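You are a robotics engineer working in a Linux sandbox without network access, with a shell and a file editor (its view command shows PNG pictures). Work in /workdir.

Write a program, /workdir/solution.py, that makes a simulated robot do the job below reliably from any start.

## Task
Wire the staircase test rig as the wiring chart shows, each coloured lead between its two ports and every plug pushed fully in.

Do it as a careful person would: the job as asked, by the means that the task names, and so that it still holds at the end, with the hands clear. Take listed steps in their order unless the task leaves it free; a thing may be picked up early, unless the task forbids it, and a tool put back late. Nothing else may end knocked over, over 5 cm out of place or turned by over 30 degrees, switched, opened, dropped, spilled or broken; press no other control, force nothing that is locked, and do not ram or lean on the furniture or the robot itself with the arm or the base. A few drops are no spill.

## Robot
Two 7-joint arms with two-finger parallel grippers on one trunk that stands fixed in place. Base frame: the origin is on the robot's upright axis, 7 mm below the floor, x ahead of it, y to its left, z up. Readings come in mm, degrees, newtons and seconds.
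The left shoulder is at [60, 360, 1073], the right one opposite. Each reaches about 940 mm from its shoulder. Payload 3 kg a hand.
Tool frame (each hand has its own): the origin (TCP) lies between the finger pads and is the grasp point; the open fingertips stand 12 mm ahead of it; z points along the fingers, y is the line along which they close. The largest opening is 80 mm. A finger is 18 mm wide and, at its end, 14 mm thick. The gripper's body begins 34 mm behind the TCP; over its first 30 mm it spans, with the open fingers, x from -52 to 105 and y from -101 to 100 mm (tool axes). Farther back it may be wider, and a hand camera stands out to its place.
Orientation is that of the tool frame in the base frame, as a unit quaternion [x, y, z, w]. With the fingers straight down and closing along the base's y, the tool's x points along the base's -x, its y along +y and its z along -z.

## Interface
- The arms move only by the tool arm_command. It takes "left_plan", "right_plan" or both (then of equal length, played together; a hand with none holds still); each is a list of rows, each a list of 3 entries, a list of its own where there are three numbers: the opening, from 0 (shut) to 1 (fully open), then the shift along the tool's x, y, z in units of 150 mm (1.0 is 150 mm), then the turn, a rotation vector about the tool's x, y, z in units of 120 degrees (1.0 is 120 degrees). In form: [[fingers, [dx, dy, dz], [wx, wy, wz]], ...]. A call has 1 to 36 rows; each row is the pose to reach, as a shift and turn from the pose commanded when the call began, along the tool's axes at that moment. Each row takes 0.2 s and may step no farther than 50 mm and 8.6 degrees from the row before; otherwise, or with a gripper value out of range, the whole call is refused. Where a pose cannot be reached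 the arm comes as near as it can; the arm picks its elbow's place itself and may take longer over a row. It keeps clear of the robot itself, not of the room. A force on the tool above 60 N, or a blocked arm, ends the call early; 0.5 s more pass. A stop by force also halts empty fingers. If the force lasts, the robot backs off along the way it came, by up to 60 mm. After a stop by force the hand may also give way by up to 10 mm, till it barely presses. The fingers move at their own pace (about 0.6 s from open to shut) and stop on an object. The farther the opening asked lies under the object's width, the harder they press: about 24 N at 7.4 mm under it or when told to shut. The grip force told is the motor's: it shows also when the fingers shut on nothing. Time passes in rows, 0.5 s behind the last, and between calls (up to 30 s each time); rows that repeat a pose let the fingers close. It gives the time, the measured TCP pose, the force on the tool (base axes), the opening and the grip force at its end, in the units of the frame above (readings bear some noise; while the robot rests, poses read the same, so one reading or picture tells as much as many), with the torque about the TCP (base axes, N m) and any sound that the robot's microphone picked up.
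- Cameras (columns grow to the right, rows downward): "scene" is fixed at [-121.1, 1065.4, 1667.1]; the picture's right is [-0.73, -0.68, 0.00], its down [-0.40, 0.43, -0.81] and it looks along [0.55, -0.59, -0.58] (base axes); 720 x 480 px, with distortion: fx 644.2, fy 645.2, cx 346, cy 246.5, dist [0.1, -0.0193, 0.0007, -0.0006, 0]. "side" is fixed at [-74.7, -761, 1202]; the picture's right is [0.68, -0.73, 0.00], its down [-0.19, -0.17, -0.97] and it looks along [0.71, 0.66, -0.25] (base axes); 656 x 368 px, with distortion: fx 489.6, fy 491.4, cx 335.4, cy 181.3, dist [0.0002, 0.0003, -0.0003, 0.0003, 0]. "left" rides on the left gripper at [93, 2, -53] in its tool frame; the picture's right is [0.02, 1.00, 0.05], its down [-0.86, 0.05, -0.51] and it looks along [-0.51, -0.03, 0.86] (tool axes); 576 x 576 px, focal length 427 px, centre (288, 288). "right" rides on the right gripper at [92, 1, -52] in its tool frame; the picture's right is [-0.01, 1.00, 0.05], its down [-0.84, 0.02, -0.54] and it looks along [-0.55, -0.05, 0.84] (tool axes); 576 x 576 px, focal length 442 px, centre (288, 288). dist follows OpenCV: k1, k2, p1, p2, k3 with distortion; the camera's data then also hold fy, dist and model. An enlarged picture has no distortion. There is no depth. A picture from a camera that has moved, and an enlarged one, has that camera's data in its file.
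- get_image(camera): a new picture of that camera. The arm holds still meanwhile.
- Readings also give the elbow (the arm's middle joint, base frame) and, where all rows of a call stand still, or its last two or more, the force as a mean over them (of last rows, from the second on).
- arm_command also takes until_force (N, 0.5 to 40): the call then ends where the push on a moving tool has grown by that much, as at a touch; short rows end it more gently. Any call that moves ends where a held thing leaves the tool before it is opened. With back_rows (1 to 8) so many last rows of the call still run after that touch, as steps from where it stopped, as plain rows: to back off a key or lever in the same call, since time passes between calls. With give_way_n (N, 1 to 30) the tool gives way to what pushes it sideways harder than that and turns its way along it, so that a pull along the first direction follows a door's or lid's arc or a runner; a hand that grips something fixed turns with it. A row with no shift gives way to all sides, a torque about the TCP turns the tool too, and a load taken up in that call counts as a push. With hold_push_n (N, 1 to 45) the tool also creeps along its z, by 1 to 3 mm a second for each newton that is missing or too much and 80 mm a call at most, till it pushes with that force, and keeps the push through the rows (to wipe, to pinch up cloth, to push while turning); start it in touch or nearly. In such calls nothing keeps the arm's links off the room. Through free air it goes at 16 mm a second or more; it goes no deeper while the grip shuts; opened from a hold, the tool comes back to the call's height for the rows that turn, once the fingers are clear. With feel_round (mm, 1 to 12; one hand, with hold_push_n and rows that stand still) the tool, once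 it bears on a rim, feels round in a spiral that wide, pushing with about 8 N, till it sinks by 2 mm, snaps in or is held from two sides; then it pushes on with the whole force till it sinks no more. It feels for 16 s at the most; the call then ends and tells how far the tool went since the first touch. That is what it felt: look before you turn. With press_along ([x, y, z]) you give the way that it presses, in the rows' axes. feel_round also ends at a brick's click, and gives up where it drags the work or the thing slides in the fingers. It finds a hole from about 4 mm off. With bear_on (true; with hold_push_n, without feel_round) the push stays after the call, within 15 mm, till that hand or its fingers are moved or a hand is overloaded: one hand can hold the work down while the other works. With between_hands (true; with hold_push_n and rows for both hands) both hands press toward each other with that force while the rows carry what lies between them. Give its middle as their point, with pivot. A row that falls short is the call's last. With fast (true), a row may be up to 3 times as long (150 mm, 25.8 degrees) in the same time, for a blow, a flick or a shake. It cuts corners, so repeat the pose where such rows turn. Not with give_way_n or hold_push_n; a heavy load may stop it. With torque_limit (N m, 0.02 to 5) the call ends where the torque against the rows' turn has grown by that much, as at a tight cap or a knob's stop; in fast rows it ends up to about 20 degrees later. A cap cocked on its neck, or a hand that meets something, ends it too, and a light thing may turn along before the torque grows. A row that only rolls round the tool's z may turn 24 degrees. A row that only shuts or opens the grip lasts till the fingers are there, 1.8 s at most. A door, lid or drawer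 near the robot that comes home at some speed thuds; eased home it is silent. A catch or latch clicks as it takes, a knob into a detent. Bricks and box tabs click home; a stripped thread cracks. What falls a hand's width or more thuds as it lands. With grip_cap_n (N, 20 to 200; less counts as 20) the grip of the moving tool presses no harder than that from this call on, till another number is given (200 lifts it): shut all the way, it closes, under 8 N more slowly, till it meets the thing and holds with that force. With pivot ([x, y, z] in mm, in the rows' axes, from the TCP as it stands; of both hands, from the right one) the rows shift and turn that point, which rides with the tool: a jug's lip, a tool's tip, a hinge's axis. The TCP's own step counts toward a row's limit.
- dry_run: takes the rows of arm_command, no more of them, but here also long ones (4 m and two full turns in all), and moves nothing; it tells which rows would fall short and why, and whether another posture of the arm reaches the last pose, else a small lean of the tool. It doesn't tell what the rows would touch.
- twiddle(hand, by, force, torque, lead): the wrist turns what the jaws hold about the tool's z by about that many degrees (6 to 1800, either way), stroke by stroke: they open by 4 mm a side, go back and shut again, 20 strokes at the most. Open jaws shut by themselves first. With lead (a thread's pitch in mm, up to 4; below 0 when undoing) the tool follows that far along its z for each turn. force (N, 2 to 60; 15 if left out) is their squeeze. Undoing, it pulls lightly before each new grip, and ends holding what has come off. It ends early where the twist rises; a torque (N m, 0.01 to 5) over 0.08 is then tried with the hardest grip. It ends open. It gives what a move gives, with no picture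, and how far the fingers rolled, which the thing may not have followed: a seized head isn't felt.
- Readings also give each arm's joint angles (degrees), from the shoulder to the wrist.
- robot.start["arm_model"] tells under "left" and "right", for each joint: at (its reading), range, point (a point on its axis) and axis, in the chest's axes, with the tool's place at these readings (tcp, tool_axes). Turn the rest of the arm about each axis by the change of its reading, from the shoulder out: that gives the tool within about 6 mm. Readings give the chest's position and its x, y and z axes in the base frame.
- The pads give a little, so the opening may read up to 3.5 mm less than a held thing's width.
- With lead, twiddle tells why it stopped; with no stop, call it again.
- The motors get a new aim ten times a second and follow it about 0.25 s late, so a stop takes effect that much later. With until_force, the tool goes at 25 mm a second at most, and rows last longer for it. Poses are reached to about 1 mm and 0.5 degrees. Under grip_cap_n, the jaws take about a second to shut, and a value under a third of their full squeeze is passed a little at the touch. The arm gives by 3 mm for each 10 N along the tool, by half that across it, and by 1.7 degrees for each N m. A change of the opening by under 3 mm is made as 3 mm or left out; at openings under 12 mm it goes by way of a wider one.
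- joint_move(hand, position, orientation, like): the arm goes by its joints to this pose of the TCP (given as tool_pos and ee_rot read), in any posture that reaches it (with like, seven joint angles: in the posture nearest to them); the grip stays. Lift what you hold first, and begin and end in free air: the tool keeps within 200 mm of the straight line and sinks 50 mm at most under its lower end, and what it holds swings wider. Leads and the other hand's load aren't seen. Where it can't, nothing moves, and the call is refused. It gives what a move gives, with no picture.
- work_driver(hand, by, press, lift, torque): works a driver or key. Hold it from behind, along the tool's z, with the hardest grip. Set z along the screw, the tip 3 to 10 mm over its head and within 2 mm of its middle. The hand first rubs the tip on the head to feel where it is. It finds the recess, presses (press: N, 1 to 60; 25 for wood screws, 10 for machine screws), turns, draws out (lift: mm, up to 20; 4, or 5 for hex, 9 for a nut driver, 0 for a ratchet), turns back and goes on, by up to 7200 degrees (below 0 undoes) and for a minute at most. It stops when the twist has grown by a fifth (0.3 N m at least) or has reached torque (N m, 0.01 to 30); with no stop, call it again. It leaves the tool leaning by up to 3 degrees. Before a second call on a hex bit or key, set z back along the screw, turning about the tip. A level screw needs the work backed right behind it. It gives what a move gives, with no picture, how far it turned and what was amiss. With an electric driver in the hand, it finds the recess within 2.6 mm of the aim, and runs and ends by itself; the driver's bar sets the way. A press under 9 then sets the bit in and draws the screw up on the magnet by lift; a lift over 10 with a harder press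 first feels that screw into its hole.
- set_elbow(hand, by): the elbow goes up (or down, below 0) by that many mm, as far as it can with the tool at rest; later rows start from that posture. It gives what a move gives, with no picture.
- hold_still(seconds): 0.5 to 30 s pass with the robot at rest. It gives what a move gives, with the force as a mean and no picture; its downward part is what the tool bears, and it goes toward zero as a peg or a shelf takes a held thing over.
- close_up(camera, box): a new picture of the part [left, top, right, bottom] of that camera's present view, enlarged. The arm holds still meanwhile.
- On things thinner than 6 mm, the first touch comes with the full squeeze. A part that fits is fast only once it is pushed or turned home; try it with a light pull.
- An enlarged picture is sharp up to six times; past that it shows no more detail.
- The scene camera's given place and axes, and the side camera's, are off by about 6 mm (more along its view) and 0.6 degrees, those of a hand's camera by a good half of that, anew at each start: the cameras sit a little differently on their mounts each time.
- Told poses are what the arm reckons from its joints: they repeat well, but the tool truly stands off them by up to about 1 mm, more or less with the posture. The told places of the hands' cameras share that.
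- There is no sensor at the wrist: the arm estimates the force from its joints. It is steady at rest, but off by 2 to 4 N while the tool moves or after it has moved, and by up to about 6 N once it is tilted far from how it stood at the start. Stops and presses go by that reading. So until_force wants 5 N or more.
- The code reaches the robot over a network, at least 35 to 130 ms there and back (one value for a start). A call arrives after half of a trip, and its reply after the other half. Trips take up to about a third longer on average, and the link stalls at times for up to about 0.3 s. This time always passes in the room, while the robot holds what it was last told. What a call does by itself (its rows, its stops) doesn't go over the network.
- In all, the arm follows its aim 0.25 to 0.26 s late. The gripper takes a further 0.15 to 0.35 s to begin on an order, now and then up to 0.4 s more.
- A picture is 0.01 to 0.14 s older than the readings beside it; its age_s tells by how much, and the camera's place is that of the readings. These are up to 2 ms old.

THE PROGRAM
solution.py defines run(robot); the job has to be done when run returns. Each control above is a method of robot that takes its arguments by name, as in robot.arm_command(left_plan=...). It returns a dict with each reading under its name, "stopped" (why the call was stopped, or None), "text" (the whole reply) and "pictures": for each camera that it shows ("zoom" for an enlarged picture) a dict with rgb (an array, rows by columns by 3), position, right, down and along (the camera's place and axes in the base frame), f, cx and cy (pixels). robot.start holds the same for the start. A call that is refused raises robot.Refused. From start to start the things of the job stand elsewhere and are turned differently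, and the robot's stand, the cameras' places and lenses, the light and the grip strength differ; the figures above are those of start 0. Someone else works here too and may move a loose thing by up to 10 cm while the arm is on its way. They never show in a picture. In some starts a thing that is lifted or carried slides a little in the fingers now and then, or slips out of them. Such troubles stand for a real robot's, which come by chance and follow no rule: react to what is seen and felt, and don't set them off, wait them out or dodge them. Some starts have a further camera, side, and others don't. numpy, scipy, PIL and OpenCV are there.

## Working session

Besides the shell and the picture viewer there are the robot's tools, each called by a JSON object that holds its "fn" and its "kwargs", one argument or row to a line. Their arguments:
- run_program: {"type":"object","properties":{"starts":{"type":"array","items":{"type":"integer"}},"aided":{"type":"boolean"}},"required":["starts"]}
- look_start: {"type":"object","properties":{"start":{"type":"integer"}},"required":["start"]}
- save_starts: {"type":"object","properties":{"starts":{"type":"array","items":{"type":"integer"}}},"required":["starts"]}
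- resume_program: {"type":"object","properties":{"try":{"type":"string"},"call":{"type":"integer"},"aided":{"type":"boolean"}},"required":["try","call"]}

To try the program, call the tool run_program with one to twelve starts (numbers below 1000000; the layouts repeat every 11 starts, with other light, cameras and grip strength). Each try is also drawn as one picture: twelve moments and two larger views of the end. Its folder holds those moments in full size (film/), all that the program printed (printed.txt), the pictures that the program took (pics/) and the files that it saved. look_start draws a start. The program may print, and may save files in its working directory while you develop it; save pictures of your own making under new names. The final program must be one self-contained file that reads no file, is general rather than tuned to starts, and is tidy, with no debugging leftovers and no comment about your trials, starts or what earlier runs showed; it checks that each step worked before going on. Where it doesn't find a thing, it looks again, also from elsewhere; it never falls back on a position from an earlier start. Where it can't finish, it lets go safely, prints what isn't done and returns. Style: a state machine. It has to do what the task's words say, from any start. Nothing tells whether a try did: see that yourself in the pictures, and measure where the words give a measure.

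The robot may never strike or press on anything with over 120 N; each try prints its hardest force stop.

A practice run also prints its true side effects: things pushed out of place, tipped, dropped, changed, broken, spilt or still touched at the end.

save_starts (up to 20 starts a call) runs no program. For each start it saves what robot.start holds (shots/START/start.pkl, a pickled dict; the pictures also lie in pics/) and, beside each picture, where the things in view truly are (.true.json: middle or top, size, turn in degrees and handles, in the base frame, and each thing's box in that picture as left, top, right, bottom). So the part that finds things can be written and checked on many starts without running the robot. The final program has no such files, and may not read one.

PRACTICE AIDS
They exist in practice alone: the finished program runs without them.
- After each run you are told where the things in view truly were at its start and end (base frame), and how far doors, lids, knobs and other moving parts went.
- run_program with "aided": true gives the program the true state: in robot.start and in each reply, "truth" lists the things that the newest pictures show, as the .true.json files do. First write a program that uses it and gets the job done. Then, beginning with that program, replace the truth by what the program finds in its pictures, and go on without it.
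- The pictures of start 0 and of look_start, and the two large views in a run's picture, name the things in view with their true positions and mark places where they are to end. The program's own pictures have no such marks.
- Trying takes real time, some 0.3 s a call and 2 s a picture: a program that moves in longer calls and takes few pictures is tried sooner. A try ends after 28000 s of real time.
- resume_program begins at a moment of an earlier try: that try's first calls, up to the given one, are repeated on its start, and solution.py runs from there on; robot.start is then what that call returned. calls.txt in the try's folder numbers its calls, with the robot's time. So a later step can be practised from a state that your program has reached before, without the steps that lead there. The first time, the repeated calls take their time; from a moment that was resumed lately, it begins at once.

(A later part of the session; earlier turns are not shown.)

View /workdir/tmp/scenes0.png

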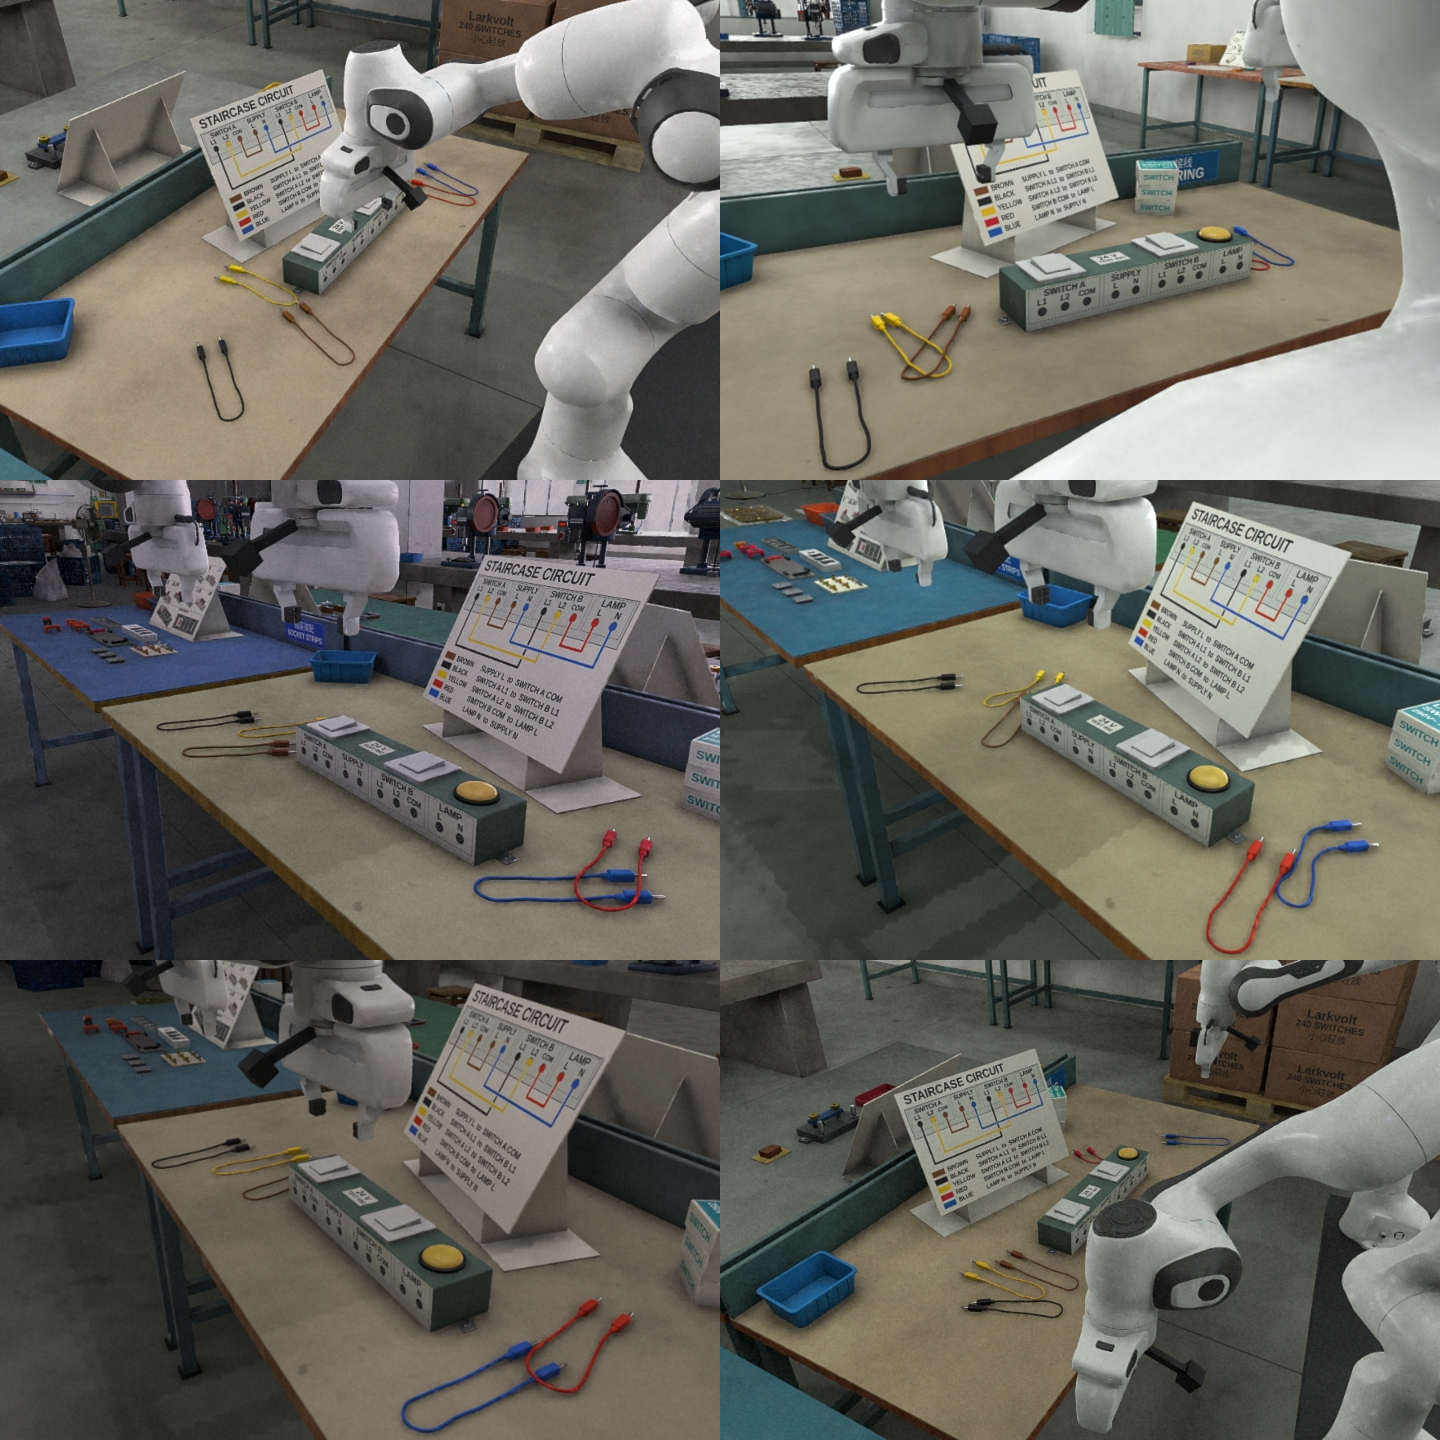

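View /workdir/tmp/scenes1.png

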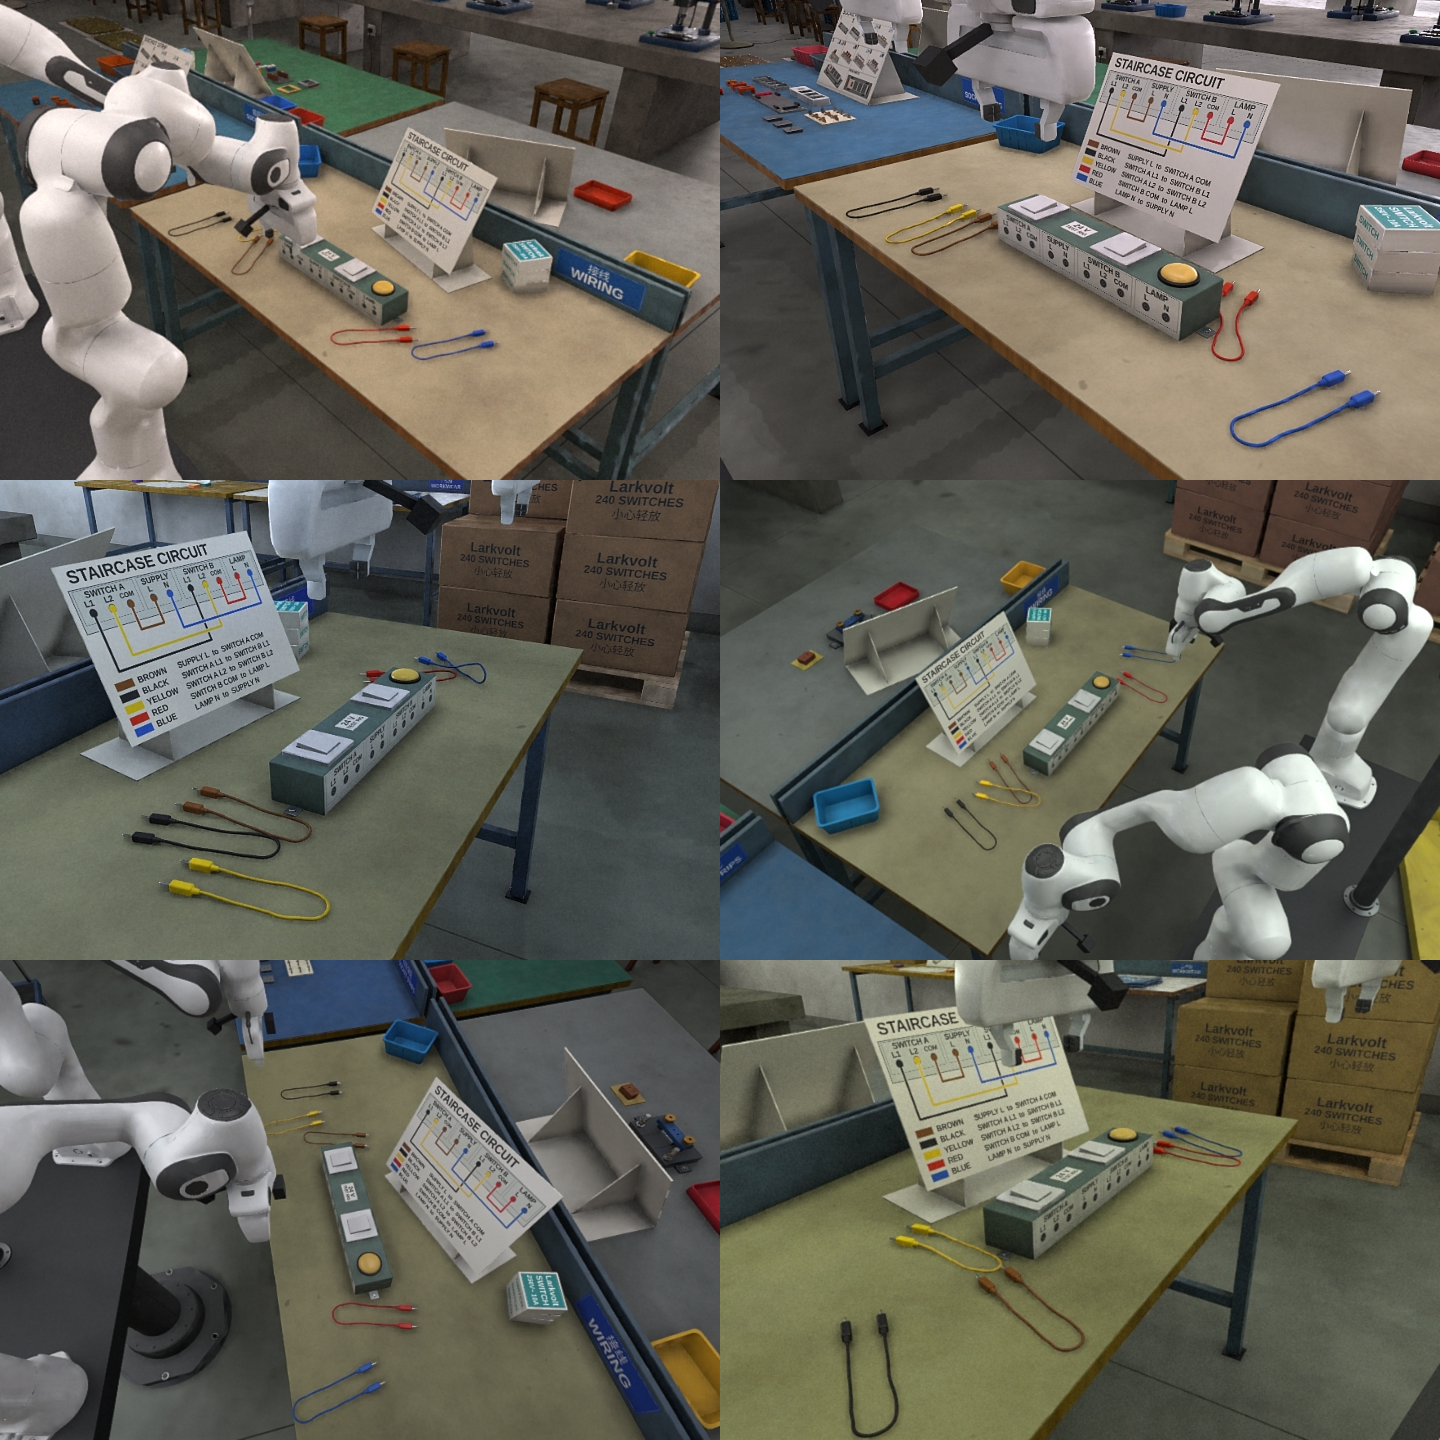

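```bash
cd /workdir; cat > tmp/tr.py <<'E'
import json,glob,pickle
for i in range(20):
    T={}
    for f in glob.glob(f'shots/{i}/pics/*.true.json'):
        for t in json.load(open(f))['things']:
            T[(t['name'],tuple(t.get('centre',t.get('top',[]))))]=t
    s=pickle.load(open(f'shots/{i}/start.pkl','rb'))
    print('==',i,s['left_tool_pos'],s['right_tool_pos'],s['chest position'],list(s['pictures']))
    print('  '+'; '.join(f"{k[0][:3]} {[int(a) for a in k[1]]} {int(t['yaw'])}" for k,t in sorted(T.items()) if 'plug' in k[0]))
    print('  ',set(tuple(t['size']) for k,t in T.items() if 'plug' in k[0]),[ (k[0][:5],k[1],t.get('axis'),t.get('now')) for k,t in T.items() if 'plug' not in k[0] and 'lead' not in k[0]])
E
python3 tmp/tr.py
```

```text
== 0 [482.1, 362.0, 1079.8] [423.3, -570.4, 1048.4] [0.2, -0.0, 1072.9] ['scene', 'right', 'left', 'side']
  bla [702, 547, 754] -115; bla [721, 587, 754] -115; blu [853, -340, 754] -95; blu [856, -296, 754] -95; bro [667, 356, 754] -98; bro [673, 399, 754] -98; red [816, -191, 754] -76; red [827, -234, 754] -76; yel [866, 413, 754] -68; yel [883, 372, 754] -68
   {(13.0, 13.0, 57.0)} [('left ', (738.0, 248.0, 826.0), [-0.22, 0.97, 0.0], -6.0)]
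== 1 [613.5, 286.9, 1031.2] [629.8, -245.8, 1083.9] [0.2, 0.0, 1073.0] ['scene', 'right', 'left', 'side']
  bla [771, 365, 751] -98; bla [777, 409, 751] -98; blu [922, -476, 751] -101; blu [930, -433, 751] -101; bro [846, 179, 751] -127; bro [862, 198, 751] -132; red [913, -374, 751] -117; red [933, -334, 751] -117; yel [883, 282, 751] -76; yel [883, 302, 751] -87
   {(12.0, 12.0, 57.0)} [('right', (791.0, -162.0, 823.0), [0.03, 1.0, 0.0], -6.0)]
== 2 [616.0, 234.9, 1037.2] [520.2, -274.6, 1068.1] [0.1, 0.1, 1073.0] ['scene', 'right', 'left', 'side']
  bla [795, 298, 746] -116; bla [815, 337, 746] -116; blu [768, -552, 746] -132; blu [797, -519, 746] -132; bro [735, 99, 746] -130; bro [764, 132, 746] -130; red [875, -464, 746] -75; red [887, -507, 746] -75; yel [891, 145, 746] -117; yel [911, 185, 746] -117
   {(13.0, 13.0, 57.0)} [('right', (751.0, -230.0, 819.0), [0.12, 0.99, 0.0], -6.0)]
== 3 [583.8, 227.2, 1039.3] [542.9, -206.6, 1106.6] [-0.1, 0.1, 1072.8] ['scene', 'right', 'left', 'side']
  bla [707, 372, 746] -123; bla [731, 408, 746] -123; blu [869, -428, 746] -124; blu [893, -391, 746] -124; bro [791, 233, 746] -61; bro [812, 195, 746] -62; red [759, -340, 746] -75; red [770, -383, 746] -75; yel [882, 292, 746] -57; yel [906, 255, 746] -57
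   {(12.0, 12.0, 56.0)} [('left ', (764.0, 74.0, 817.0), [0.0, 1.0, 0.0], -6.0)]
== 4 [653.0, 208.9, 1033.9] [610.6, -290.6, 1024.4] [-0.1, 0.1, 1073.1] ['scene', 'right', 'left', 'side']
  bla [765, 322, 743] -90; bla [766, 366, 743] -90; blu [759, -503, 743] -94; blu [762, -459, 743] -94; bro [851, 153, 743] -85; bro [855, 109, 743] -85; red [902, -449, 743] -82; red [909, -493, 743] -82; yel [843, 204, 743] -98; yel [849, 248, 743] -98
   {(12.0, 12.0, 56.0)} [('right', (756.0, -218.0, 815.0), [0.09, 1.0, 0.0], -6.0)]
== 5 [415.1, 583.9, 1022.9] [503.9, -359.3, 1115.6] [-0.0, 0.0, 1073.1] ['scene', 'right', 'left', 'side']
  bla [840, 237, 742] -62; bla [849, 259, 742] -74; blu [644, -621, 742] -71; blu [658, -662, 742] -71; bro [848, 59, 742] -99; bro [854, 102, 742] -99; red [862, -485, 742] -130; red [890, -451, 742] -130; yel [905, 124, 742] -100; yel [910, 169, 742] -91
   {(13.0, 13.0, 57.0)} [('right', (728.0, -283.0, 815.0), [0.14, 0.99, 0.0], -6.0)]
== 6 [508.9, 248.3, 1023.7] [509.3, -182.1, 1020.4] [-0.1, -0.0, 1073.1] ['scene', 'right', 'left', 'side']
  bla [729, 412, 737] -96; bla [734, 456, 737] -96; blu [870, -500, 737] -113; blu [888, -460, 737] -113; bro [729, 255, 737] -59; bro [752, 217, 737] -59; red [735, -365, 737] -128; red [762, -331, 737] -128; yel [856, 320, 737] -64; yel [875, 280, 737] -64
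   {(12.0, 12.0, 55.0)} [('right', (774.0, -132.0, 807.0), [0.0, 1.0, 0.0], -6.0)]
== 7 [575.6, 193.4, 1110.8] [487.3, -260.5, 1094.5] [-0.1, -0.0, 1073.1] ['scene', 'right', 'left', 'side']
  bla [732, 363, 741] -97; bla [737, 407, 741] -97; blu [782, -573, 741] -105; blu [794, -531, 741] -105; bro [750, 200, 741] -86; bro [753, 157, 741] -86; red [880, -304, 741] -81; red [887, -348, 741] -81; yel [733, 280, 741] -85; yel [737, 236, 741] -85
   {(13.0, 13.0, 58.0)} [('left ', (764.0, 43.0, 815.0), [0.01, 1.0, 0.0], -6.0)]
== 8 [655.2, 184.5, 1098.6] [589.2, -319.1, 1101.5] [-0.0, 0.0, 1073.1] ['scene', 'right', 'left', 'side']
  bla [918, 262, 739] -78; bla [928, 219, 739] -78; blu [780, -574, 739] -57; blu [807, -531, 739] 142; bro [904, 176, 739] -85; bro [907, 132, 739] -85; red [855, -369, 739] -57; red [881, -406, 739] -55; yel [808, 319, 739] -83; yel [813, 276, 739] -83
   {(12.0, 12.0, 54.0)} [('left ', (767.0, 43.0, 809.0), [0.04, 1.0, 0.0], -6.0)]
== 9 [373.8, 637.9, 1020.4] [547.7, -304.5, 1057.8] [0.0, 0.1, 1073.0] ['scene', 'right', 'left', 'side']
  bla [912, 351, 741] -103; bla [921, 393, 741] -103; blu [850, -506, 741] -68; blu [866, -546, 741] -68; bro [913, 140, 741] -113; bro [927, 181, 741] -113; red [793, -415, 741] -95; red [797, -371, 741] -95; yel [880, 296, 741] -74; yel [901, 253, 741] -71
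   {(12.0, 12.0, 56.0)} [('right', (807.0, -161.0, 813.0), [-0.02, 1.0, 0.0], -6.0)]
== 10 [571.5, 369.8, 1033.2] [568.0, -122.3, 1038.0] [-0.1, -0.1, 1073.1] ['scene', 'right', 'left', 'side']
  bla [777, 531, 743] -89; bla [778, 487, 743] -89; blu [746, -404, 743] -74; blu [758, -446, 743] -74; bro [829, 246, 743] -103; bro [839, 289, 743] -103; red [856, -326, 743] -102; red [865, -283, 743] -102; yel [698, 402, 743] -81; yel [705, 358, 743] -81
   {(12.0, 12.0, 57.0)} [('right', (775.0, -72.0, 815.0), [-0.09, 1.0, 0.0], -6.0)]
== 11 [566.2, 373.7, 1103.4] [406.1, -56.9, 1110.0] [-0.1, -0.2, 1072.9] ['scene', 'right', 'left', 'side']
  bla [702, 547, 754] -115; bla [721, 587, 754] -115; blu [853, -340, 754] -95; blu [856, -296, 754] -95; bro [667, 356, 754] -98; bro [673, 399, 754] -98; red [816, -191, 754] -76; red [827, -234, 754] -76; yel [866, 413, 754] -68; yel [883, 372, 754] -68
   {(13.0, 13.0, 57.0)} [('left ', (738.0, 248.0, 826.0), [-0.22, 0.97, 0.0], -6.0)]
== 12 [566.3, 251.1, 1082.9] [622.6, -251.6, 1108.8] [-0.1, -0.1, 1073.2] ['scene', 'right', 'left', 'side']
  bla [771, 365, 751] -98; bla [777, 409, 751] -98; blu [922, -476, 751] -101; blu [930, -433, 751] -101; bro [847, 178, 751] -126; bro [863, 199, 751] -131; red [913, -374, 751] -117; red [933, -334, 751] -117; yel [882, 282, 751] -76; yel [883, 302, 751] -88
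   {(12.0, 12.0, 57.0)} [('right', (791.0, -162.0, 823.0), [0.03, 1.0, 0.0], -6.0)]
== 13 [634.8, 219.1, 1058.6] [332.8, -679.5, 1039.5] [-0.0, 0.0, 1073.0] ['scene', 'right', 'left', 'side']
  bla [795, 298, 746] -116; bla [815, 337, 746] -116; blu [768, -552, 746] -132; blu [797, -519, 746] -132; bro [735, 99, 746] -130; bro [764, 132, 746] -130; red [875, -464, 746] -75; red [887, -507, 746] -75; yel [891, 145, 746] -117; yel [911, 185, 746] -117
   {(13.0, 13.0, 57.0)} [('left ', (778.0, -12.0, 819.0), [0.12, 0.99, 0.0], -6.0)]
== 14 [566.3, 307.8, 1055.9] [622.7, -211.5, 1076.1] [-0.0, -0.1, 1072.9] ['scene', 'right', 'left', 'side']
  bla [707, 372, 746] -123; bla [731, 408, 746] -123; blu [869, -428, 746] -124; blu [893, -391, 746] -124; bro [791, 233, 746] -61; bro [812, 195, 746] -62; red [759, -340, 746] -75; red [770, -383, 746] -75; yel [882, 292, 746] -57; yel [906, 255, 746] -57
   {(12.0, 12.0, 56.0)} [('right', (763.0, -142.0, 817.0), [0.0, 1.0, 0.0], -6.0)]
== 15 [549.9, 198.2, 1116.8] [337.4, -675.3, 1035.1] [0.2, 0.2, 1073.0] ['scene', 'right', 'left', 'side']
  bla [765, 322, 743] -90; bla [766, 366, 743] -90; blu [759, -503, 743] -94; blu [762, -459, 743] -94; bro [851, 153, 743] -85; bro [855, 109, 743] -85; red [902, -449, 743] -82; red [909, -493, 743] -82; yel [843, 204, 743] -98; yel [849, 248, 743] -98
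   {(12.0, 12.0, 56.0)} [('left ', (776.0, -1.0, 815.0), [0.09, 1.0, 0.0], -6.0)]
== 16 [521.4, 91.4, 1042.2] [458.1, -313.0, 1077.5] [-0.1, 0.0, 1073.0] ['scene', 'right', 'left', 'side']
  bla [837, 239, 742] -61; bla [849, 259, 742] -74; blu [644, -621, 742] -71; blu [658, -662, 742] -71; bro [848, 59, 742] -99; bro [854, 102, 742] -99; red [862, -485, 742] -130; red [890, -451, 742] -130; yel [905, 124, 742] -100; yel [908, 167, 742] -92
   {(13.0, 13.0, 57.0)} [('left ', (760.0, -64.0, 815.0), [0.14, 0.99, 0.0], -6.0)]
== 17 [565.1, 257.3, 1109.5] [609.6, -281.8, 1048.1] [-0.0, -0.1, 1073.1] ['scene', 'right', 'left', 'side']
  bla [729, 412, 737] -96; bla [734, 456, 737] -96; blu [870, -501, 737] -113; blu [887, -460, 737] -113; bro [729, 254, 737] -59; bro [752, 217, 737] -59; red [735, -366, 737] -128; red [762, -331, 737] -128; yel [856, 320, 737] -64; yel [875, 280, 737] -64
   {(12.0, 12.0, 55.0)} [('right', (774.0, -133.0, 807.0), [0.0, 1.0, 0.0], -6.0)]
== 18 [550.0, 187.2, 1066.0] [513.0, -221.3, 1016.8] [0.0, -0.0, 1073.1] ['scene', 'right', 'left', 'side']
  bla [732, 363, 741] -97; bla [737, 407, 741] -97; blu [782, -574, 741] -105; blu [793, -531, 741] -105; bro [750, 200, 741] -86; bro [753, 156, 741] -86; red [880, -304, 741] -81; red [887, -348, 741] -81; yel [733, 280, 741] -85; yel [737, 236, 741] -85
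   {(13.0, 13.0, 58.0)} [('right', (760.0, -181.0, 815.0), [0.01, 1.0, 0.0], -6.0)]
== 19 [504.4, 153.6, 1081.0] [515.7, -195.2, 1021.8] [-0.2, -0.0, 1072.9] ['scene', 'right', 'left', 'side']
  bla [918, 262, 739] -78; bla [928, 219, 739] -78; blu [780, -574, 739] -53; blu [806, -530, 739] 120; bro [904, 176, 739] -85; bro [907, 132, 739] -85; red [855, -369, 739] -57; red [881, -406, 739] -55; yel [808, 319, 739] -83; yel [813, 276, 739] -83
   {(12.0, 12.0, 54.0)} [('right', (758.0, -167.0, 809.0), [0.04, 1.0, 0.0], -6.0)]
```

{"fn": "look_start", "kwargs": {
  "start": 2
}}

```text
clock: 0.0
left_tool_pos: [616.0, 234.9, 1037.2]
left_ee_rot: [0.0, 1.0, 0.0, 0.0]
left_wrist_force: [0.0, 0.0, 0.0]
left_wrist_torque: [0.0, 0.0, 0.0]
left_opening: 79.9
left_gripper_force: 0.0
left_joint angles: [8.1, 5.6, 4.8, 116.6, -0.5, 57.8, 13.1]
left_elbow: [170.9, 337.0, 1379.0]
right_tool_pos: [520.2, -274.6, 1068.1]
right_ee_rot: [-0.001, 1.0, -0.001, 0.0]
right_wrist_force: [0.0, 0.0, 0.0]
right_wrist_torque: [0.0, 0.0, 0.0]
right_opening: 79.9
right_gripper_force: 0.1
right_joint angles: [5.7, -13.4, 4.6, 133.9, 1.2, 59.4, 9.5]
right_elbow: [66.0, -352.9, 1399.1]
chest position: [0.1, 0.1, 1073.0]
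chest axes: [[1.0, 0.0002, 0.0], [-0.0002, 1.0, 0.0], [0.0, 0.0, 1.0]]
pictures: runs/002_start2/pics/000_scene.png, runs/002_start2/pics/000_right.png, runs/002_start2/pics/000_left.png, runs/002_start2/pics/000_side.png
```

```bash
cd /workdir; mkdir -p dev; cat > dev/base.py <<'E'
import numpy as np, cv2, pickle, time
from scipy.spatial.transform import Rotation as Rot

def tool_rot(yaw, tilt, flip=False):
    R = Rot.from_euler('z', yaw, degrees=True) * Rot.from_euler('y', 180 - tilt, degrees=True)
    return R * Rot.from_euler('z', 180, degrees=True) if flip else R

class Bot:
    def __init__(s, robot):
        s.r = robot; s.last = dict(robot.start); s.n = 0
        s.grip = {h: (s.last[h+'_opening']/80 if s.last[h+'_gripper_force']<5 else 0) for h in ('left','right')}
    def take(s, rep):
        s.last.update(rep); return rep
    def pose(s, h):
        return np.array(s.last[h+'_tool_pos'], float), Rot.from_quat(s.last[h+'_ee_rot'])
    def rows(s, h, p, R, step=40, rstep=8):
        p0, R0 = s.pose(h)
        d = R0.inv().apply(np.array(p, float) - p0); w = (R0.inv()*R).as_rotvec(degrees=True) if R is not None else np.zeros(3)
        n = int(max(1, np.ceil(np.linalg.norm(d)/step), np.ceil(np.linalg.norm(w)/rstep)))
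        return [[float(min(1,s.grip[h])), (d*k/n/150).tolist(), (w*k/n/120).tolist()] for k in range(1, n+1)]
    def move(s, h, p, R=None, grip=None, step=40, rstep=8, **kw):
        if grip is not None: s.grip[h] = grip/80
        t=time.time()
        rep = s.take(s.r.arm_command(**{h+'_plan': s.rows(h, p, R, step, rstep)}, **kw))
        q, Q = s.pose(h)
        print('move', h, np.round(p,1), 'err', np.round(q-p,1), None if R is None else np.round((Q*R.inv()).as_rotvec(degrees=True),1), 'F', rep[h+'_wrist_force'], 'op', rep[h+'_opening'], rep[h+'_gripper_force'], 'stop', rep['stopped'], 't', rep['clock'], 'q', rep[h+'_joint angles'])
        return rep
    def fingers(s, h, mm, n=1, **kw):
        s.grip[h] = mm/80
        rep = s.take(s.r.arm_command(**{h+'_plan': [[mm/80, [0,0,0],[0,0,0]]]*n}, **kw))
        print('fingers', h, mm, rep[h+'_opening'], rep[h+'_gripper_force'], rep[h+'_wrist_force'], rep['clock'])
        return rep
    def pic(s, cam, name, box=None):
        rep = s.take(s.r.get_image(camera=cam) if box is None else s.r.close_up(camera=cam, box=box))
        p = rep['pictures'][cam if box is None else 'zoom']
        d = {k:v for k,v in s.last.items() if k!='pictures'}
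        pickle.dump(dict(p, state=d), open(name+'.pkl','wb'))
        return p
E
cat dev/base.py > solution.py; cat >> solution.py <<'E'

def run(robot):
    b = Bot(robot)
    rep = b.move('left', [600, 378, 850], tool_rot(-8, 0))
    print(rep.keys(), rep['text'], list(rep['pictures']))
    b.pic('left', 'a')
    print(b.last['text'])
    rep = b.move('left', [660, 378, 800], tool_rot(-8, 0))
    b.pic('left', 'b')
    b.pic('left', 'c', [190,270,390,470])
    print(b.last['text'])
    rep = b.move('left', [640, 378, 800], tool_rot(-70, 0))
    rep = b.move('left', [670, 390, 790], tool_rot(-90, 0))
    b.pic('left', 'd')
    b.pic('left', 'e', [190,290,390,490])
    rep = b.move('left', [560, 200, 850], tool_rot(12, 10))
    rep = b.move('left', [500, 60, 850], tool_rot(12, 30))
    b.pic('left', 'f')
    rep = b.move('left', [660, 220, 790], tool_rot(12, 15))
    b.pic('left', 'g')
    b.pic('left', 'h', [190,290,390,490])
    print(robot.dry_run(left_plan=b.rows('left',[930,200,760],tool_rot(0,15),step=100))['text'])
    print(b.last.get('truth'))
E
```

```text
(no output)
```

{"fn": "run_program", "kwargs": {
  "starts": [0],
  "aided": true
}}

```text
start 0: the program ran to its end; ended at 15 s after 16 calls; force stops 0; side effects: none; picture: runs/003_start0/film.png
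truly, at the start (base frame, mm): brown test lead middle [561.0, 393.0, 750.0]; brown plug middle [673.0, 399.0, 754.0], turned -98.0 degrees; brown plug middle [667.0, 356.0, 754.0], turned -98.0 degrees; black test lead middle [612.0, 614.0, 750.0]; black plug middle [721.0, 587.0, 754.0], turned -115.0 degrees; black plug middle [702.0, 547.0, 754.0], turned -115.0 degrees; yellow test lead middle [769.0, 366.0, 750.0]; yellow plug middle [866.0, 413.0, 754.0], turned -68.0 degrees; yellow plug middle [883.0, 372.0, 754.0], turned -68.0 degrees; red test lead middle [716.0, -240.0, 750.0]; red plug middle [816.0, -191.0, 754.0], turned -76.0 degrees; red plug middle [827.0, -234.0, 754.0], turned -76.0 degrees; blue test lead middle [745.0, -308.0, 750.0]; blue plug middle [856.0, -296.0, 754.0], turned -95.0 degrees; blue plug middle [853.0, -340.0, 754.0], turned -95.0 degrees; left test rig rocker middle [738.0, 248.0, 826.0], turned to -6.0 degrees (shut -6.0, open 6.0)
truly, at the end (base frame, mm): brown test lead middle [561.0, 393.0, 750.0]; brown plug middle [673.0, 399.0, 754.0], turned -98.0 degrees; brown plug middle [667.0, 356.0, 754.0], turned -98.0 degrees; black test lead middle [612.0, 614.0, 750.0]; black plug middle [721.0, 587.0, 754.0], turned -115.0 degrees; black plug middle [702.0, 547.0, 754.0], turned -115.0 degrees; yellow test lead middle [769.0, 366.0, 750.0]; yellow plug middle [866.0, 413.0, 754.0], turned -68.0 degrees; yellow plug middle [883.0, 372.0, 754.0], turned -68.0 degrees; red test lead middle [716.0, -240.0, 750.0]; red plug middle [816.0, -191.0, 754.0], turned -76.0 degrees; red plug middle [827.0, -234.0, 754.0], turned -76.0 degrees; blue test lead middle [745.0, -308.0, 750.0]; blue plug middle [856.0, -296.0,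 754.0], turned -95.0 degrees; blue plug middle [853.0, -340.0, 754.0], turned -95.0 degrees; left test rig rocker middle [738.0, 248.0, 826.0], turned to -6.0 degrees (shut -6.0, open 6.0)
truly, parts that move: left test rig rocker turns from -6 (shut) to 6 (open) degrees: -6 at the start, -6 to -6 on the way, -6 at the end; right test rig rocker turns from -6 (shut) to 6 (open) degrees: -6 at the start, -6 to -6 on the way, -6 at the end
0.0], 'corners': [[640.0, 360.0, 754.0], [647.0, 403.0, 754.0], [495.0, 420.0, 749.0], [491.0, 387.0, 749.0]], 'top_z': 754.0}, {'name': 'brown plug', 'centre': [673.0, 399.0, 754.0], 'size': [13.0, 13.0, 57.0], 'yaw': -98.0, 'tilt': 90, 'foot_top_z': [747.0, 760.0]}, {'name': 'brown plug', 'centre': [667.0, 356.0, 754.0], 'size': [13.0, 13.0, 57.0], 'yaw': -98.0, 'tilt': 90, 'foot_top_z': [747.0, 760.0]}, {'name': 'black test lead', 'centre': [612.0, 614.0, 750.0], 'corners': [[678.0, 558.0, 754.0], [697.0, 598.0, 754.0], [556.0, 659.0, 749.0], [543.0, 628.0, 749.0]], 'top_z': 754.0}, {'name': 'black plug', 'centre': [721.0, 587.0, 754.0], 'size': [13.0, 13.0, 57.0], 'yaw': -115.0, 'tilt': 90, 'foot_top_z': [747.0, 760.0]}, {'name': 'black plug', 'centre': [702.0, 547.0, 754.0], 'size': [13.0, 13.0, 57.0], 'yaw': -115.0, 'tilt': 90, 'foot_top_z': [747.0, 760.0]}, {'name': 'yellow test lead', 'centre': [769.0, 366.0, 750.0], 'corners': [[858.0, 362.0, 754.0], [842.0, 403.0, 754.0], [701.0, 370.0, 749.0], [703.0, 346.0, 749.0]], 'top_z': 754.0}, {'name': 'yellow plug', 'centre': [866.0, 413.0, 754.0], 'size': [13.0, 13.0, 57.0], 'yaw': -68.0, 'tilt': 90, 'foot_top_z': [747.0, 760.0]}, {'name': 'yellow plug', 'centre': [883.0, 372.0, 754.0], 'size': [13.0, 13.0, 57.0], 'yaw': -68.0, 'tilt': 90, 'foot_top_z': [747.0, 760.0]}, {'name': 'red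 test lead', 'centre': [716.0, -240.0, 750.0], 'corners': [[657.0, -275.0, 749.0], [801.0, -241.0, 754.0], [791.0, -198.0, 754.0], [649.0, -242.0, 749.0]], 'top_z': 754.0}, {'name': 'red plug', 'centre': [816.0, -191.0, 754.0], 'size': [13.0, 13.0, 57.0], 'yaw': -76.0, 'tilt': 90, 'foot_top_z': [747.0, 760.0]}, {'name': 'red plug', 'centre': [827.0, -234.0, 754.0], 'size': [13.0, 13.0, 57.0], 'yaw': -76.0, 'tilt': 90, 'foot_top_z': [747.0, 760.0]}, {'name': 'blue test lead', 'centre': [745.0, -308.0, 750.0], 'corners': [[826.0, -337.0, 754.0], [830.0, -294.0, 754.0], [678.0, -287.0, 749.0], [676.0, -319.0, 749.0]], 'top_z': 754.0}, {'name': 'blue plug', 'centre': [856.0, -296.0, 754.0], 'size': [13.0, 13.0, 57.0], 'yaw': -95.0, 'tilt': 90, 'foot_top_z': [747.0, 760.0]}, {'name': 'blue plug', 'centre': [853.0, -340.0, 754.0], 'size': [13.0, 13.0, 57.0], 'yaw': -95.0, 'tilt': 90, 'foot_top_z': [747.0, 760.0]}, {'name': 'left test rig rocker', 'centre': [738.0, 248.0, 826.0], 'handles': [[754.0, 252.0, 833.0]], 'moves': 'turns', 'axis': [-0.22, 0.97, 0.0], 'pivot': [738.0, 248.0, 825.0], 'now': -6.0, 'shut_open': [-6.0, 6.0]}]
```

```bash
cd /workdir; ls runs/003_start0 runs/003_start0/*/; cut -c1-700 runs/003_start0/printed.txt | head -90; cat runs/003_start0/calls.txt | cut -c1-150
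```

```text
runs/003_start0:
a.pkl
b.pkl
c.pkl
calls.txt
d.pkl
e.pkl
f.pkl
film
film.png
g.pkl
h.pkl
pics
printed.txt
solution.py

runs/003_start0/film/:
00_0s.png
01_0s.png
02_5s.png
03_5s.png
04_5s.png
05_5s.png
06_12s.png
07_12s.png
08_12s.png
09_12s.png
10_15s.png
11_15s.png

runs/003_start0/pics/:
000_left.json
000_left.png
000_right.json
000_right.png
000_scene.json
000_scene.png
000_side.json
000_side.png
002_left.json
002_left.png
004_left.json
004_left.png
005_zoom.json
005_zoom.png
009_left.json
009_left.png
010_zoom.json
010_zoom.png
014_left.json
014_left.png
016_left.json
016_left.png
017_zoom.json
017_zoom.png
move left [600 378 850] err [-0.9  0.2 -0.1] [0.  0.2 0.3] F [-0.2, 0.5, 1.4] op 79.9 0.0 stop None t 2.0 q [0.0, 19.6, -1.8, 129.3, 1.2, 31.3, -10.5]
dict_keys(['stopped', 'text', 'clock', 'left_tool_pos', 'left_ee_rot', 'left_wrist_force', 'left_wrist_torque', 'left_opening', 'left_gripper_force', 'left_joint angles', 'left_elbow', 'right_tool_pos', 'right_ee_rot', 'right_wrist_force', 'right_wrist_torque', 'right_opening', 'right_gripper_force', 'right_joint angles', 'right_elbow', "left joints allow a turn about the tool's z of", 'chest position', 'chest axes', 'truth', 'pictures']) clock: 2.0
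left_tool_pos: [599.1, 378.2, 849.9]
left_ee_rot: [0.067, 0.998, 0.0, -0.002]
left_wrist_force: [-0.2, 0.5, 1.4]
left_wrist_torque: [0.1, 0.03, 0.01]
left_opening: 79.9
left_gripper_force: 0.0
left_joint angles: [0.0, 19.6, -1.8, 129.3, 1.2, 31.3, -10.5]
left_elbow: [242.9, 363.0, 1343.1]
right_tool_pos: [422.8, -570.6, 1048.6]
right_ee_rot: [0.0, 1.0, 0.0, 0.0]
right_wrist_force: [0.0, 1.6, -0.1]
right_wrist_torque: [-0.08, -0.03, 0.01]
right_opening: 79.9
right_gripper_force: 0.1
right_joint angles: [-30.4, -20.6, 0.3, 144.0, 0.1, 56.6, -30.1]
right_elbow: [31.0, -342.0, 1397.9]
left joints allow a turn about the tool's z of: [240.0, -170.0]
chest position: [-0.2, -0.1, 1072.9]
chest axes: [[1.0, -0.0001, 0.0004], [0.0001, 1.0, 0.0001], [-0.0004, -0.0001, 1.0]] []
taken
move left [660 378 800] err [ 1.  -0.4  0.4] [ 0.   0.1 -0.3] F [-0.8, -1.3, 0.6] op 79.9 0.0 stop None t 3.0 q [-0.3, 33.4, -1.4, 115.1, 1.4, 31.7, -10.9]
2.88 times; it has an f, cx and cy of its own
move left [640 378 800] err [-0.5 -0.3  0.2] [ 0.1 -0.3 -0.2] F [0.7, -0.2, 0.4] op 79.9 0.1 stop None t 5.2 q [-13.1, 31.3, 10.7, 120.1, -11.5, 29.3, -64.1]
move left [670 390 790] err [ 0.3  0.8 -0.2] [0.2 0.  0.2] F [1.1, 0.6, -0.1] op 79.9 0.1 stop None t 6.5 q [-17.0, 36.9, 13.9, 112.2, -15.7, 32.6, -82.2]
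move left [560 200 850] err [0.1 0.1 0.8] [-0.2 -0.2  0.1] F [-0.4, 0.3, -0.4] op 79.9 0.1 stop None t 9.8 q [29.3, 16.5, -11.0, 138.4, -6.5, 16.7, 37.1]
move left [500  60 850] err [ 0.2  1.  -1. ] [-0.   0.1  0.1] F [-1.4, 0.6, 1.9] op 79.9 0.1 stop None t 11.9 q [85.3, 26.5, -50.4, 139.5, -39.6, 5.6, 92.5]
move left [660 220 790] err [ 0.4 -2.1  0.1] [-0.  -0.  -0.3] F [0.2, -0.1, 0.6] op 79.9 0.1 stop None t 14.4 q [16.0, 34.9, -3.7, 119.9, -19.8, 12.3, 43.8]
left hand would fall short: row 3 (row 3: the arm is stretched; short by 40.0 mm and 2.0 degrees; no clear posture reaches the last pose from here)
[{'name': 'brown test lead', 'centre': [561.0, 393.0, 750.0], 'corners': [[640.0, 360.0, 754.0], [647.0, 403.0, 754.0], [495.0, 420.0, 749.0], [491.0, 387.0, 749.0]], 'top_z': 754.0}, {'name': 'brown plug', 'centre': [673.0, 399.0, 754.0], 'size': [13.0, 13.0, 57.0], 'yaw': -98.0, 'tilt': 90, 'foot_top_z': [747.0, 760.0]}, {'name': 'brown plug', 'centre': [667.0, 356.0, 754.0], 'size': [13.0, 13.0, 57.0], 'yaw': -98.0, 'tilt': 90, 'foot_top_z': [747.0, 760.0]}, {'name': 'black test lead', 'centre': [612.0, 614.0, 750.0], 'corners': [[678.0, 558.0, 754.0], [697.0, 598.0, 754.0], [556.0, 659.0, 749.0], [543.0, 628.0, 749.0]], 'top_z': 754.0}, {'name': 'black plug', 'centre': [721.0, 587.0, 754
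1 2.0 s arm_command
2 2.0 s get_image
3 3.0 s arm_command
4 3.0 s get_image
5 3.1 s close_up
6 5.2 s arm_command
7 6.5 s arm_command
8 6.5 s get_image
9 6.6 s close_up
10 9.8 s arm_command
11 11.9 s arm_command
12 11.9 s get_image
13 14.4 s arm_command
14 14.5 s get_image
15 14.5 s close_up
16 14.6 s dry_run
```

```bash
cd /workdir; cat > dev/mont.py <<'E'
#!/usr/bin/env python3
import sys,cv2,numpy as np
out=sys.argv[1]; cols=int(sys.argv[2]); w=int(sys.argv[3]); fs=sys.argv[4:]
ims=[]
for f in fs:
    im=cv2.imread(f); im=cv2.resize(im,(w,int(w*im.shape[0]/im.shape[1])),interpolation=cv2.INTER_AREA if w<im.shape[1] else cv2.INTER_CUBIC)
    cv2.putText(im,'/'.join(f.split('/')[-3:])[-38:],(3,12),0,0.4,(0,255,255),1); ims.append(im)
h=max(i.shape[0] for i in ims)
ims=[np.pad(i,((0,h-i.shape[0]),(0,0),(0,0))) for i in ims]
while len(ims)%cols: ims.append(ims[0]*0)
cv2.imwrite(out,np.vstack([np.hstack(ims[i:i+cols]) for i in range(0,len(ims),cols)]))
E
chmod +x dev/mont.py; P=runs/003_start0/pics; dev/mont.py tmp/m.png 3 500 $P/004_left.png $P/005_zoom.png $P/010_zoom.png $P/014_left.png $P/016_left.png $P/017_zoom.png
```

```text
(no output)
```

View /workdir/tmp/m.png

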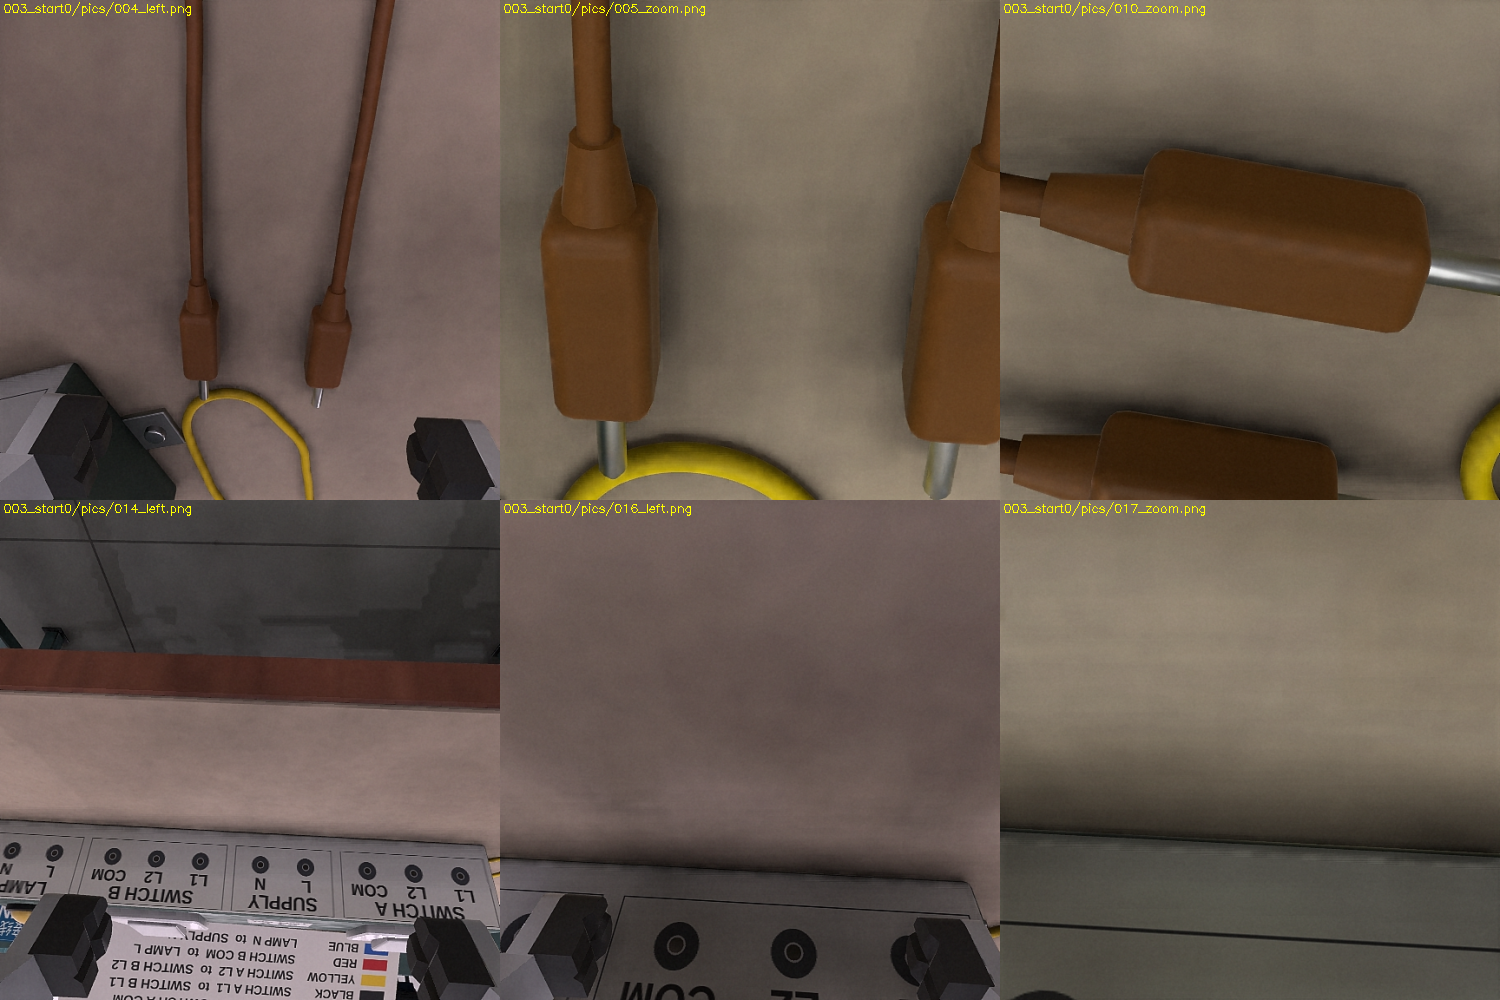

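```bash
cd /workdir; cat dev/base.py > solution.py; cat >> solution.py <<'E'

def run(robot):
    b = Bot(robot)
    def look(h, cam, target, yaw, name, pitch_off=0):
        cam=np.array(cam,float); d=np.array(target)-cam
        el=np.degrees(np.arctan2(np.hypot(d[0],d[1]),-d[2])); yaw=np.degrees(np.arctan2(d[1],d[0]))
        R=tool_rot(yaw, el-31-pitch_off)
        b.move(h, cam-R.apply([93,0,-53]), R); b.pic(h,name)
    T=[730,125,778]
    look('left',[400,100,1000],T,0,'v0')
    look('left',[480,300,950],T,0,'v1')
    look('left',[560,200,900],[710,220,778],0,'v2',10)
    look('left',[570,100,900],[730,120,778],0,'v3',10)
    look('left',[590,30,900],[750,20,778],0,'v4',10)
    b.pic('left','z4',[240,330,336,426])
    b.move('left',[600,200,900],tool_rot(12,0))
    b.fingers('left',0); b.pic('left','shut')
    b.move('left',[620,200,775],tool_rot(12,0))
    b.move('left',[620,200,750],tool_rot(12,0),step=2,until_force=6)
    print(b.last['text'])
    r=b.take(robot.hold_still(seconds=1)); print(r['left_tool_pos'],r['left_wrist_force'])
    b.move('left',[620,200,800],tool_rot(12,0))
    b.move('left',[650,200,790],tool_rot(12,12),grip=12)
    look('right',[600,-200,950],[650,200,800],0,'r0')
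    look('right',[640,-200,870],[650,200,800],0,'r1',25)
    b.pic('right','r2',[170,370,370,570])
    b.pic('side','s0',[170,150,290,230])
E
```

```text
(no output)
```

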